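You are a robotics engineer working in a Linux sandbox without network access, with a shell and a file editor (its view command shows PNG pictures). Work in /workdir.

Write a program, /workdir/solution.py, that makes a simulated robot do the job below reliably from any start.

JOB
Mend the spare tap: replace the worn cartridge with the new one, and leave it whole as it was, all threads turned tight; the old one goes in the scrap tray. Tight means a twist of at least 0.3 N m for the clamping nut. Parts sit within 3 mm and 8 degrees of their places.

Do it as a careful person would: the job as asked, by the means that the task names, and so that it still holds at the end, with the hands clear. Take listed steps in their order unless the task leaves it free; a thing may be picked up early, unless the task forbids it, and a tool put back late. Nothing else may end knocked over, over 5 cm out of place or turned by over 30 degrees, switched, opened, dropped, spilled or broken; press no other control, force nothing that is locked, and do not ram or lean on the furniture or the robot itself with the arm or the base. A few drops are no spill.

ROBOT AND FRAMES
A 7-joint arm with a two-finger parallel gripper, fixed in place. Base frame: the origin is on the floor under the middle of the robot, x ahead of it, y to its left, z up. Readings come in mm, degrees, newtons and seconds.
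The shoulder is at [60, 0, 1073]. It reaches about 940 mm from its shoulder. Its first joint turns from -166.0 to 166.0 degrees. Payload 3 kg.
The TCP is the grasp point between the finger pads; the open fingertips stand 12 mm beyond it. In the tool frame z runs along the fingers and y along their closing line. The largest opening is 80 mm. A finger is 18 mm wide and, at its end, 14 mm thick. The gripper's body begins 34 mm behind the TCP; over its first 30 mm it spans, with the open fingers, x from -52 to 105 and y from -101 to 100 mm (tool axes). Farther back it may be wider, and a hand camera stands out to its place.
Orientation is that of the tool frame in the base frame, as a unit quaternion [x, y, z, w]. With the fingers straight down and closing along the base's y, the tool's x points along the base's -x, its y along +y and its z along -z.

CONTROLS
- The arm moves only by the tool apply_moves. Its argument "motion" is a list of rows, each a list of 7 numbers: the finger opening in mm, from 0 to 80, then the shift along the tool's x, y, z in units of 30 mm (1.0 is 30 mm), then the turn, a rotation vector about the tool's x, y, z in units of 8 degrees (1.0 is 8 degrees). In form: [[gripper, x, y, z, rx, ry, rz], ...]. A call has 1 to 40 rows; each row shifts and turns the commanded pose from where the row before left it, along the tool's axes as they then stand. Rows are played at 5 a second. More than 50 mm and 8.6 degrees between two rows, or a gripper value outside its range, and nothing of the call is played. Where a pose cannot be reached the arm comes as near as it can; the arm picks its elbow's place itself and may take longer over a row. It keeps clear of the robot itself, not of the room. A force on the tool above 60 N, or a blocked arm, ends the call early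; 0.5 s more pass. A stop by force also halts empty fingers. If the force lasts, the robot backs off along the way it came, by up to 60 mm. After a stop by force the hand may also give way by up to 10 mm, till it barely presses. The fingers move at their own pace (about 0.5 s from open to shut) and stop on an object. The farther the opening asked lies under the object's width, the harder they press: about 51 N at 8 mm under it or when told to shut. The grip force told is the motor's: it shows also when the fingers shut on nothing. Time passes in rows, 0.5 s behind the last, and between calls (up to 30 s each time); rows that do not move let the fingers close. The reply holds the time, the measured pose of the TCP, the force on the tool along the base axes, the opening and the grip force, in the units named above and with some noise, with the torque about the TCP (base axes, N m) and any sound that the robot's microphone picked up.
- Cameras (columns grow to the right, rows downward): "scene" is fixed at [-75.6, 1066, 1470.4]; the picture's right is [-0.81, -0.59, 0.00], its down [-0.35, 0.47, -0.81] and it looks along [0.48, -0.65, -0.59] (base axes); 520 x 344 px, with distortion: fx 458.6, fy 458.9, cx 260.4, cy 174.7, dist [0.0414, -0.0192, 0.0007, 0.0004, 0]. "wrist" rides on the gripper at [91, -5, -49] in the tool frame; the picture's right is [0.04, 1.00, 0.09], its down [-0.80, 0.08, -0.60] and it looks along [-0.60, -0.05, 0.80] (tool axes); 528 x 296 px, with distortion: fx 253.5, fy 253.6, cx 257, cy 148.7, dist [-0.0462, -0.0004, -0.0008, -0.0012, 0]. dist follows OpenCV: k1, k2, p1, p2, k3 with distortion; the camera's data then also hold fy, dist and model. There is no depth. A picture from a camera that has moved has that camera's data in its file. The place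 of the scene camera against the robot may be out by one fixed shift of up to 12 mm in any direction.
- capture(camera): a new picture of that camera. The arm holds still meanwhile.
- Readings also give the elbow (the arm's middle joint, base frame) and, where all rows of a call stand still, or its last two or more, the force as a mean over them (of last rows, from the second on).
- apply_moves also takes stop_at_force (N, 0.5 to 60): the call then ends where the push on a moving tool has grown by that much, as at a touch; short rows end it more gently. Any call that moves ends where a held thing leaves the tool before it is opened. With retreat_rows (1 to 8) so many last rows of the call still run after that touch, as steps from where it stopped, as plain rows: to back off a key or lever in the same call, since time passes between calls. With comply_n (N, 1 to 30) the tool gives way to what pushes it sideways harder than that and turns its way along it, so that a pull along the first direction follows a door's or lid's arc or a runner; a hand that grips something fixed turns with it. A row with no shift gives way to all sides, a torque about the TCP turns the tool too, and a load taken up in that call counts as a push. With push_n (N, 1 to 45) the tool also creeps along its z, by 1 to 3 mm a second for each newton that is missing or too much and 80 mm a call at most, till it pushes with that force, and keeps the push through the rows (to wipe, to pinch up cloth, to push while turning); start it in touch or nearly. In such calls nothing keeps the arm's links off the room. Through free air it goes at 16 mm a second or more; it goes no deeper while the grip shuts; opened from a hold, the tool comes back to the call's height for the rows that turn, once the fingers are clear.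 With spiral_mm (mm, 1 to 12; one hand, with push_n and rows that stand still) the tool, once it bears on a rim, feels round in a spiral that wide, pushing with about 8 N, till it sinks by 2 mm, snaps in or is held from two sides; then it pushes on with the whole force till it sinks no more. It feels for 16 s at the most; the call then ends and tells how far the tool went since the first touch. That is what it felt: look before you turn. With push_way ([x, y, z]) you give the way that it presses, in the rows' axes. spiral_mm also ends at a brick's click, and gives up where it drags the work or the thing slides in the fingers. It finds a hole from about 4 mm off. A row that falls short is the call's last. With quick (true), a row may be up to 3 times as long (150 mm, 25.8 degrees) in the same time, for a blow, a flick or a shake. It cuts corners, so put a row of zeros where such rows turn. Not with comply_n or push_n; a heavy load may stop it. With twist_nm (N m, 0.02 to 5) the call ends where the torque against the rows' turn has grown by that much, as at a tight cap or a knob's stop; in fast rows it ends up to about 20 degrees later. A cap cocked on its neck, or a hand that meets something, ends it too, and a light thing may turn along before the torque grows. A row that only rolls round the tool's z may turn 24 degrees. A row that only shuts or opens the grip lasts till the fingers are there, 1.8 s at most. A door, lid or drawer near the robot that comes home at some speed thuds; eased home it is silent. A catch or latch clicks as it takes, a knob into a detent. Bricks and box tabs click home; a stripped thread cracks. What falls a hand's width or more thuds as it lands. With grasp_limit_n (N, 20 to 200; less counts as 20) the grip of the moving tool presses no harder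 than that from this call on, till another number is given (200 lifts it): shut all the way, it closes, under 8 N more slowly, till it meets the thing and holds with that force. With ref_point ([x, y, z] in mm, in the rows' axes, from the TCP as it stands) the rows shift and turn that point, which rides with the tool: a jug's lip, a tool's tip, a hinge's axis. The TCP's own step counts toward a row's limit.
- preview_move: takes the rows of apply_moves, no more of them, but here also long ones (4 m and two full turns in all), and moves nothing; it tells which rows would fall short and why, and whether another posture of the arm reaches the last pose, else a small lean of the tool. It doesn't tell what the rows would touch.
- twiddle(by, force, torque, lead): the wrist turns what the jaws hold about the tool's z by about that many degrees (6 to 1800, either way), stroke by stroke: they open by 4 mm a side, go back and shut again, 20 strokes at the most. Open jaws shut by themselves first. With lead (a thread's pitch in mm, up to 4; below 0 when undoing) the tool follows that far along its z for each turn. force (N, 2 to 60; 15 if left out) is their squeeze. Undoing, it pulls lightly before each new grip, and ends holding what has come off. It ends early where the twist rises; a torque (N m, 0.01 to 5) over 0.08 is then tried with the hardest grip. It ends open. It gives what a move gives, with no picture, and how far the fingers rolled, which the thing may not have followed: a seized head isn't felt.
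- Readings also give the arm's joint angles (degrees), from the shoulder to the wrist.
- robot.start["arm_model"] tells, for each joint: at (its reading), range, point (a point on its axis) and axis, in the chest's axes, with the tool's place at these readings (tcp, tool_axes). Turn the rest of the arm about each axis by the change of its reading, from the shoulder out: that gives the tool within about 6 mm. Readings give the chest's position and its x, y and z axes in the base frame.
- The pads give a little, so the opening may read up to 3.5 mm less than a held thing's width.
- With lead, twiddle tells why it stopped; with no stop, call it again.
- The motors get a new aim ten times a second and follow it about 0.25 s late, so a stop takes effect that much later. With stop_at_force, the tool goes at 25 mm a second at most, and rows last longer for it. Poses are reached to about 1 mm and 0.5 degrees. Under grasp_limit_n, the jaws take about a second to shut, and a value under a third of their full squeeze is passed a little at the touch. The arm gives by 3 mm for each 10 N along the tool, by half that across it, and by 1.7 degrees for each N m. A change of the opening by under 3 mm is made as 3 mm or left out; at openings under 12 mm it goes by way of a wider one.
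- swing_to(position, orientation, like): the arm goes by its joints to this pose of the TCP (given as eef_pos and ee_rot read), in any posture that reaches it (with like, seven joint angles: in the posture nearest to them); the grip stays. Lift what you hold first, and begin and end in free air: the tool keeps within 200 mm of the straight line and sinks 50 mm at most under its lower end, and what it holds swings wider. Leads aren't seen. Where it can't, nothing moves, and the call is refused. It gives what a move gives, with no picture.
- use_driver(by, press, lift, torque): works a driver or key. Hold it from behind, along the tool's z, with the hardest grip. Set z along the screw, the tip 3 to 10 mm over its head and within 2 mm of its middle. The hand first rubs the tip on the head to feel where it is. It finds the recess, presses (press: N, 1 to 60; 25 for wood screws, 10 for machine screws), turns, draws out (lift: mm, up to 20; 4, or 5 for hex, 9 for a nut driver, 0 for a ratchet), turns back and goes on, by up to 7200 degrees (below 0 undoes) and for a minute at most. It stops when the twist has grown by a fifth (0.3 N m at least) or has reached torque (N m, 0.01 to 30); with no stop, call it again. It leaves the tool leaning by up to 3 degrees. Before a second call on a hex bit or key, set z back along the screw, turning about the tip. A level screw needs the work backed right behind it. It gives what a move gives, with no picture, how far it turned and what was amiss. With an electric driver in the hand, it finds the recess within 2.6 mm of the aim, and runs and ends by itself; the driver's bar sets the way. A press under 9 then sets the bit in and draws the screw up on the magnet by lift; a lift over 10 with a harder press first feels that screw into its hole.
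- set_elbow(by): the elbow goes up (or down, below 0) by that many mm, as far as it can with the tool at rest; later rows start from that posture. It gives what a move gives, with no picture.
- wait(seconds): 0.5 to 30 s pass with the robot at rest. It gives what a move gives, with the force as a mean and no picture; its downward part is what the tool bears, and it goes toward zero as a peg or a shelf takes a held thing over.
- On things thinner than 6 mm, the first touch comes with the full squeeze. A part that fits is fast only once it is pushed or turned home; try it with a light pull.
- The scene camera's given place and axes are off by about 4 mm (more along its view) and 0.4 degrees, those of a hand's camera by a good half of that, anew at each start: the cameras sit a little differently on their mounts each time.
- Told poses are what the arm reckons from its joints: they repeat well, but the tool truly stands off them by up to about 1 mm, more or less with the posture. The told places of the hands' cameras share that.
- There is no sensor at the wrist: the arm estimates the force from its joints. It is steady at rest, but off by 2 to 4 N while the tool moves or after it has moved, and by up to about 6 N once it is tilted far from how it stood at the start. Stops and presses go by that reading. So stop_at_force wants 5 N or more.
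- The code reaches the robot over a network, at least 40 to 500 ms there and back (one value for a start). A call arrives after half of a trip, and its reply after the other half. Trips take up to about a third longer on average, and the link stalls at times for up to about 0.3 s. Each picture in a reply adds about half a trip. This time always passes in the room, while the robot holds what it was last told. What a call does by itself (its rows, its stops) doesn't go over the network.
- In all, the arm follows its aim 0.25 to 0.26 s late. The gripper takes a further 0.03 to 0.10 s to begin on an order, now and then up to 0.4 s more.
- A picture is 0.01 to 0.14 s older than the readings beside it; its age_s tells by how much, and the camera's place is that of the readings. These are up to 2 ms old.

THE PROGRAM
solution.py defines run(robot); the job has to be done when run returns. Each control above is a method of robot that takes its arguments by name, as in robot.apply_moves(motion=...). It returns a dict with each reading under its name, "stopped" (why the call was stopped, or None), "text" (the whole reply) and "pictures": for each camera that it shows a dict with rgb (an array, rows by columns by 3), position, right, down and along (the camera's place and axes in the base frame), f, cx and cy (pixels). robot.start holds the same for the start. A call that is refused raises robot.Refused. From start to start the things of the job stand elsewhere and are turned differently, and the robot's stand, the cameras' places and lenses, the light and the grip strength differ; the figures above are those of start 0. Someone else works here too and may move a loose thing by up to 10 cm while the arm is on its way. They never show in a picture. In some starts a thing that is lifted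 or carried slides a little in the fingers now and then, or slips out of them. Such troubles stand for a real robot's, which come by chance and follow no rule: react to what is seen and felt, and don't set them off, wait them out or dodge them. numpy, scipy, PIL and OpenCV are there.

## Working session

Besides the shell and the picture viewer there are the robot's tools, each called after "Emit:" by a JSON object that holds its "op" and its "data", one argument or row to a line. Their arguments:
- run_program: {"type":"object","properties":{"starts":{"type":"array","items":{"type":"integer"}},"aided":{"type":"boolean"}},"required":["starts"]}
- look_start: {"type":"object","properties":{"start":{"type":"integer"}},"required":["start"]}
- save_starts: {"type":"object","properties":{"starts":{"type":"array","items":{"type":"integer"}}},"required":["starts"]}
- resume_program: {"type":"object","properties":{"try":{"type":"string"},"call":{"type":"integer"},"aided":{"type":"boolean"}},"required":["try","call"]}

Start 0 reads:
clock: 0.0
eef_pos: [-22.3, 401.9, 1076.3]
ee_rot: [0.0, 1.0, 0.001, 0.0]
force: [0.0, 0.0, 0.0]
torque: [0.0, 0.0, 0.01]
width: 80.1
grip_force: 0.1
joint angles: [69.9, -27.9, 29.2, 142.5, 14.9, 63.0, 89.3]
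elbow: [-7.0, -65.0, 1386.0]
chest position: [0.0, -0.2, 1073.0]
chest axes: [[1.0, 0.0, 0.0], [0.0, 1.0, 0.0], [0.0, 0.0, 1.0]]
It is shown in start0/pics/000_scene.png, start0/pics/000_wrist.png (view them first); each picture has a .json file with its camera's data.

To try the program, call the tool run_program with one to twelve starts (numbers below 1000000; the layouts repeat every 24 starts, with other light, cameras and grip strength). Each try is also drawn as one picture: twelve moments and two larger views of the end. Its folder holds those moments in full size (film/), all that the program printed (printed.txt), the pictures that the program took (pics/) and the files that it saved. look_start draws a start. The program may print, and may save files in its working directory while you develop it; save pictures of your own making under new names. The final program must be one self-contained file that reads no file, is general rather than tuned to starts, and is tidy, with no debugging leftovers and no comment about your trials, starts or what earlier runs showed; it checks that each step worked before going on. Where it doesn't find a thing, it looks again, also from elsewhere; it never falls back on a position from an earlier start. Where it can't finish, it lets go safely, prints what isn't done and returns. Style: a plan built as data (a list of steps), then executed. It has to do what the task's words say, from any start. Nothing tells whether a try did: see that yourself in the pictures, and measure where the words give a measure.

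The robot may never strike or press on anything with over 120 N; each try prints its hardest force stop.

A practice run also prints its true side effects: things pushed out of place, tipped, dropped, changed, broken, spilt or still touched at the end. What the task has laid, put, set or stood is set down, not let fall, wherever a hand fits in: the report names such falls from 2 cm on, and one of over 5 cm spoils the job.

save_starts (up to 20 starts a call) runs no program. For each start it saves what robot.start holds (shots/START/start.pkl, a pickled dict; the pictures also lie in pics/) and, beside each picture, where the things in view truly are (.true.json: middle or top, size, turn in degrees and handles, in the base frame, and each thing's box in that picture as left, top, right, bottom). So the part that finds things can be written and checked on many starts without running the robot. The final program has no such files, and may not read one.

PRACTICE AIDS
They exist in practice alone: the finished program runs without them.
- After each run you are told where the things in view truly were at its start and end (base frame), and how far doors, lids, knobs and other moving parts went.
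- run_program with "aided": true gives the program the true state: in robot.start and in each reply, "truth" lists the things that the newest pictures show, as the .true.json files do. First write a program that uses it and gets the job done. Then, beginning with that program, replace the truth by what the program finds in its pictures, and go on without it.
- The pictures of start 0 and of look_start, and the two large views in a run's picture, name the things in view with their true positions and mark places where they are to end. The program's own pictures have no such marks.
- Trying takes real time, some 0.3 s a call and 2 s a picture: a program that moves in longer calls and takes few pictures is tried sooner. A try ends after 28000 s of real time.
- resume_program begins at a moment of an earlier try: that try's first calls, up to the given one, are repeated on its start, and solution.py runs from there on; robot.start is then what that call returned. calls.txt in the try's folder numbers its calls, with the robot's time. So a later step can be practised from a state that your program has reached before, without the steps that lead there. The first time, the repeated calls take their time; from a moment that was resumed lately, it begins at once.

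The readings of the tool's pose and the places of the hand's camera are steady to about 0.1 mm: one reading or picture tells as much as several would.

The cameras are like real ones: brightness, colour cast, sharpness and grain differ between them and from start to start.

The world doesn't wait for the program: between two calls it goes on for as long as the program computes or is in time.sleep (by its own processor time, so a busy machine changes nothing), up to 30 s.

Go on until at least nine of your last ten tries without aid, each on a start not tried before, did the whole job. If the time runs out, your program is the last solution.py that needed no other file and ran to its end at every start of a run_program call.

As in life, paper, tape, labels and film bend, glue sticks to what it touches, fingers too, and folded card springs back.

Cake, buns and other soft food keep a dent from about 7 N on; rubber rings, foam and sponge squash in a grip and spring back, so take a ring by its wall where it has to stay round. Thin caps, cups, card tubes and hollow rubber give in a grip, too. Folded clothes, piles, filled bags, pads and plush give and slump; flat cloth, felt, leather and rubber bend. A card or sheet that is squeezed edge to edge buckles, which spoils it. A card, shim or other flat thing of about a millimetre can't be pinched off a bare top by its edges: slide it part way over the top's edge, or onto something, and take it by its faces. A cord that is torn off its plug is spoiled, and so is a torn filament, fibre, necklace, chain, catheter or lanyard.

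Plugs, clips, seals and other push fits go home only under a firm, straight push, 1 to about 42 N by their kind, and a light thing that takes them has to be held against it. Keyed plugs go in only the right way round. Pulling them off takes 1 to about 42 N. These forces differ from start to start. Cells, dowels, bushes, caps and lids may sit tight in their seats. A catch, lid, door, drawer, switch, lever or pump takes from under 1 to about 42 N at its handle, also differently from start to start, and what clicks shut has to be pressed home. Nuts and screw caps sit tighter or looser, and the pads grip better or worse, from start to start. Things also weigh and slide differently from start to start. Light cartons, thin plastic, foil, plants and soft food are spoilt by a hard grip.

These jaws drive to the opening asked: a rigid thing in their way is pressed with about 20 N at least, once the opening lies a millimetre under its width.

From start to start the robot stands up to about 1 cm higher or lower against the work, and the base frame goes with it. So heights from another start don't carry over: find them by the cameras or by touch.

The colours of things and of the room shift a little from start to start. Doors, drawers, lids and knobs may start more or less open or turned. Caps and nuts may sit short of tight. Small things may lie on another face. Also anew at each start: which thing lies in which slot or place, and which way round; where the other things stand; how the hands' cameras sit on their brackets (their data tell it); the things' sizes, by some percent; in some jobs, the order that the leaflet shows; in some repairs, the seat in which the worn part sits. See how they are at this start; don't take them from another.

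```bash
cd /workdir; ls -laR . | head -50; cat start0/pics/*.json; nproc; free -g; python3 -V
```

```text
.:
total 16
drwxr-xr-x  4 agent agent 4096 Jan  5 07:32 .
drwxr-xr-x 22 root  root  4096 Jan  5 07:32 ..
drwxr-xr-x  2 agent agent 4096 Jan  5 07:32 pics
drwxr-xr-x  3 agent agent 4096 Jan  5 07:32 start0

./pics:
total 8
drwxr-xr-x 2 agent agent 4096 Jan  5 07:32 .
drwxr-xr-x 4 agent agent 4096 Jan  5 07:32 ..

./start0:
total 12
drwxr-xr-x 3 agent agent 4096 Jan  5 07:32 .
drwxr-xr-x 4 agent agent 4096 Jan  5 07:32 ..
drwxr-xr-x 2 agent agent 4096 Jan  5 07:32 pics

./start0/pics:
total 536
drwxr-xr-x 2 agent agent   4096 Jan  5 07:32 .
drwxr-xr-x 3 agent agent   4096 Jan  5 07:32 ..
-rw-r--r-- 1 agent agent    275 Jan  1  1970 000_scene.json
-rw-r--r-- 1 agent agent 303989 Jan  1  1970 000_scene.png
-rw-r--r-- 1 agent agent    280 Jan  1  1970 000_wrist.json
-rw-r--r-- 1 agent agent 223826 Jan  1  1970 000_wrist.png
{"position": [-75.6, 1066.0, 1470.4], "right": [-0.8056, -0.5925, 0.0], "down": [-0.3487, 0.4741, -0.8085], "along": [0.479, -0.6513, -0.5886], "f": 458.6, "cx": 260.4, "cy": 174.7, "fy": 458.9, "dist": [0.0414, -0.0192, 0.0007, 0.0004, 0], "model": "radial", "age_s": 0.041}{"position": [-112.6, 396.5, 1125.1], "right": [-0.0397, 0.9955, -0.0864], "down": [0.7947, 0.0838, 0.6013], "along": [0.6058, -0.0448, -0.7944], "f": 253.5, "cx": 257.0, "cy": 148.7, "fy": 253.6, "dist": [-0.0462, -0.0004, -0.0008, -0.0012, 0], "model": "radial", "age_s": 0.018}2
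               total        used        free      shared  buff/cache   available
Mem:               3           0           3           0           0           3
Swap:              0           0           0
Python 3.13.15
```

View /workdir/start0/pics/000_scene.png

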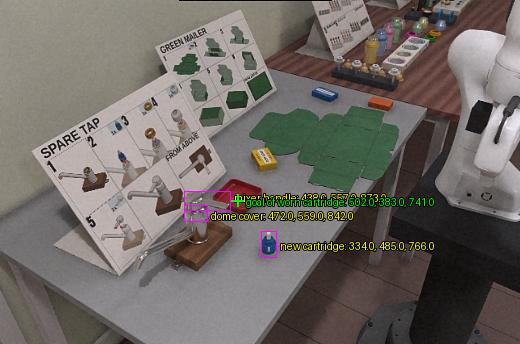

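View /workdir/start0/pics/000_wrist.png

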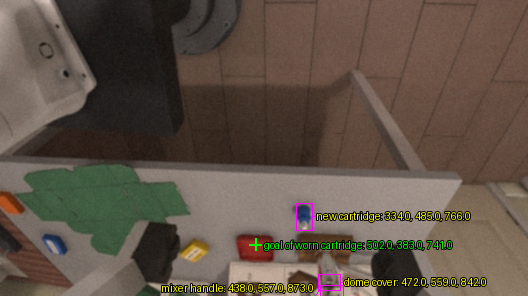

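Emit:
{"op": "save_starts", "data": {
  "starts": [0,1,2,3,4,5,6,7,8,9,10,11]
}}

```text
shots/0: start.pkl, pics/000_scene.true.json, pics/000_wrist.true.json
shots/1: start.pkl, pics/000_scene.true.json, pics/000_wrist.true.json
shots/2: start.pkl, pics/000_scene.true.json, pics/000_wrist.true.json
shots/3: start.pkl, pics/000_scene.true.json, pics/000_wrist.true.json
shots/4: start.pkl, pics/000_scene.true.json, pics/000_wrist.true.json
shots/5: start.pkl, pics/000_scene.true.json, pics/000_wrist.true.json
shots/6: start.pkl, pics/000_scene.true.json, pics/000_wrist.true.json
shots/7: start.pkl, pics/000_scene.true.json, pics/000_wrist.true.json
shots/8: start.pkl, pics/000_scene.true.json, pics/000_wrist.true.json
shots/9: start.pkl, pics/000_scene.true.json, pics/000_wrist.true.json
shots/10: start.pkl, pics/000_scene.true.json, pics/000_wrist.true.json
shots/11: start.pkl, pics/000_scene.true.json, pics/000_wrist.true.json
```

Emit:
{"op": "save_starts", "data": {
  "starts": [12,13,14,15,16,17,18,19,20,21,22,23]
}}

```text
shots/12: start.pkl, pics/000_scene.true.json, pics/000_wrist.true.json
shots/13: start.pkl, pics/000_scene.true.json, pics/000_wrist.true.json
shots/14: start.pkl, pics/000_scene.true.json, pics/000_wrist.true.json
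shots/15: start.pkl, pics/000_scene.true.json, pics/000_wrist.true.json
shots/16: start.pkl, pics/000_scene.true.json, pics/000_wrist.true.json
shots/17: start.pkl, pics/000_scene.true.json, pics/000_wrist.true.json
shots/18: start.pkl, pics/000_scene.true.json, pics/000_wrist.true.json
shots/19: start.pkl, pics/000_scene.true.json, pics/000_wrist.true.json
shots/20: start.pkl, pics/000_scene.true.json, pics/000_wrist.true.json
shots/21: start.pkl, pics/000_scene.true.json, pics/000_wrist.true.json
shots/22: start.pkl, pics/000_scene.true.json, pics/000_wrist.true.json
shots/23: start.pkl, pics/000_scene.true.json, pics/000_wrist.true.json
```

```bash
cd /workdir; ls -R shots/0; cat shots/0/pics/*.true.json; python3 -c "
import pickle
d=pickle.load(open('shots/0/start.pkl','rb'))
for k,v in d.items():
    if k=='pictures':
        for c,p in v.items(): print(c,{a:(b if a!='rgb' else b.shape) for a,b in p.items()})
    else: print(k,v)
"; pip list 2>/dev/null
```

```text
shots/0:
pics
start.pkl

shots/0/pics:
000_scene.json
000_scene.png
000_scene.true.json
000_wrist.json
000_wrist.png
000_wrist.true.json
{"time_s": 0.0, "things": [{"name": "new cartridge", "centre": [334.0, 485.0, 766.0], "size": [32.0, 34.0, 57.0], "yaw": -143.0, "tilt": 0, "foot_top_z": [737.0, 795.0], "box": [261, 231, 276, 257]}, {"name": "dome cover", "centre": [472.0, 559.0, 842.0], "size": [46.0, 46.0, 24.0], "yaw": -86.0, "tilt": 0, "foot_top_z": [830.0, 854.0], "box": [184, 205, 207, 221]}, {"name": "mixer handle", "centre": [438.0, 557.0, 873.0], "size": [41.0, 108.0, 34.0], "yaw": -86.0, "tilt": 0, "foot_top_z": [856.0, 891.0], "box": [184, 191, 230, 210]}, {"name": "scrap tray", "top": [502.0, 383.0, 741.0], "size": [89.0, 89.0], "yaw": -84.0}]}{"time_s": 0.0, "things": [{"name": "new cartridge",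 "centre": [334.0, 485.0, 766.0], "size": [32.0, 34.0, 57.0], "yaw": -143.0, "tilt": 0, "foot_top_z": [737.0, 795.0], "box": [296, 203, 312, 230]}, {"name": "dome cover", "centre": [472.0, 559.0, 842.0], "size": [46.0, 46.0, 24.0], "yaw": -86.0, "tilt": 0, "foot_top_z": [830.0, 854.0], "box": [318, 274, 340, 290]}, {"name": "mixer handle", "centre": [438.0, 557.0, 873.0], "size": [41.0, 108.0, 34.0], "yaw": -86.0, "tilt": 0, "foot_top_z": [856.0, 891.0], "box": [320, 285, 343, 305]}, {"name": "scrap tray", "top": [502.0, 383.0, 741.0], "size": [89.0, 89.0], "yaw": -84.0}]}stopped None
text clock: 0.0
eef_pos: [-22.3, 401.9, 1076.3]
ee_rot: [0.0, 1.0, 0.001, 0.0]
force: [0.0, 0.0, 0.0]
torque: [0.0, 0.0, 0.01]
width: 80.1
grip_force: 0.1
joint angles: [69.9, -27.9, 29.2, 142.5, 14.9, 63.0, 89.3]
elbow: [-7.0, -65.0, 1386.0]
chest position: [0.0, -0.2, 1073.0]
chest axes: [[1.0, 0.0, 0.0], [0.0, 1.0, 0.0], [0.0, 0.0, 1.0]]
clock 0.0
eef_pos [-22.3, 401.9, 1076.3]
ee_rot [0.0, 1.0, 0.001, 0.0]
force [0.0, 0.0, 0.0]
torque [0.0, 0.0, 0.01]
width 80.1
grip_force 0.1
joint angles [69.9, -27.9, 29.2, 142.5, 14.9, 63.0, 89.3]
elbow [-7.0, -65.0, 1386.0]
chest position [0.0, -0.2, 1073.0]
chest axes [[1.0, 0.0, 0.0], [0.0, 1.0, 0.0], [0.0, 0.0, 1.0]]
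scene {'position': array([ -75.6, 1066. , 1470.4]), 'right': array([-0.8056, -0.5925,  0.    ]), 'down': array([-0.3487,  0.4741, -0.8085]), 'along': array([ 0.479 , -0.6513, -0.5886]), 'f': 458.6, 'cx': 260.4, 'cy': 174.7, 'fy': 458.9, 'dist': array([ 0.0414, -0.0192,  0.0007,  0.0004,  0.    ]), 'model': 'radial', 'age_s': 0.041, 'rgb': (344, 520, 3)}
wrist {'position': array([-112.6,  396.5, 1125.1]), 'right': array([-0.0397,  0.9955, -0.0864]), 'down': array([0.7947, 0.0838, 0.6013]), 'along': array([ 0.6058, -0.0448, -0.7944]), 'f': 253.5, 'cx': 257.0, 'cy': 148.7, 'fy': 253.6, 'dist': array([-0.0462, -0.0004, -0.0008, -0.0012,  0.    ]), 'model': 'radial', 'age_s': 0.018, 'rgb': (296, 528, 3)}
arm_model {'at': [69.87, -27.92, 29.2, 142.51, 14.85, 63.05, 89.33], 'range': [[-164.0, 164.0], [-99.0, 99.0], [-164.0, 164.0], [6.0, 174.0], [-164.0, 164.0], [-33.0, 179.0], [-209.0, 119.0]], 'point': [[60.0, 0.0, 0.0], [60.0, 0.0, 0.0], [9.1, -138.9, 279.2], [-6.8, -65.3, 312.9], [-23.4, 313.4, 210.4], [-23.4, 313.4, 210.4], [-22.4, 401.5, 103.5]], 'axis': [[0.0, 0.0, 1.0], [-0.9389, 0.3442, 0.0], [-0.1612, -0.4397, 0.8836], [-0.9679, -0.1043, -0.2285], [0.0106, 0.8918, -0.4523], [-0.9999, 0.012, 0.0001], [-0.0001, 0.0011, -1.0]], 'slides': [False, False, False, False, False, False, False], 'tcp': [-22.4, 401.7, 3.5], 'tool_axes': [[-1.0, 0.0003, 0.0001], [0.0003, 1.0, 0.0011], [-0.0001, 0.0011, -1.0]]}
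```

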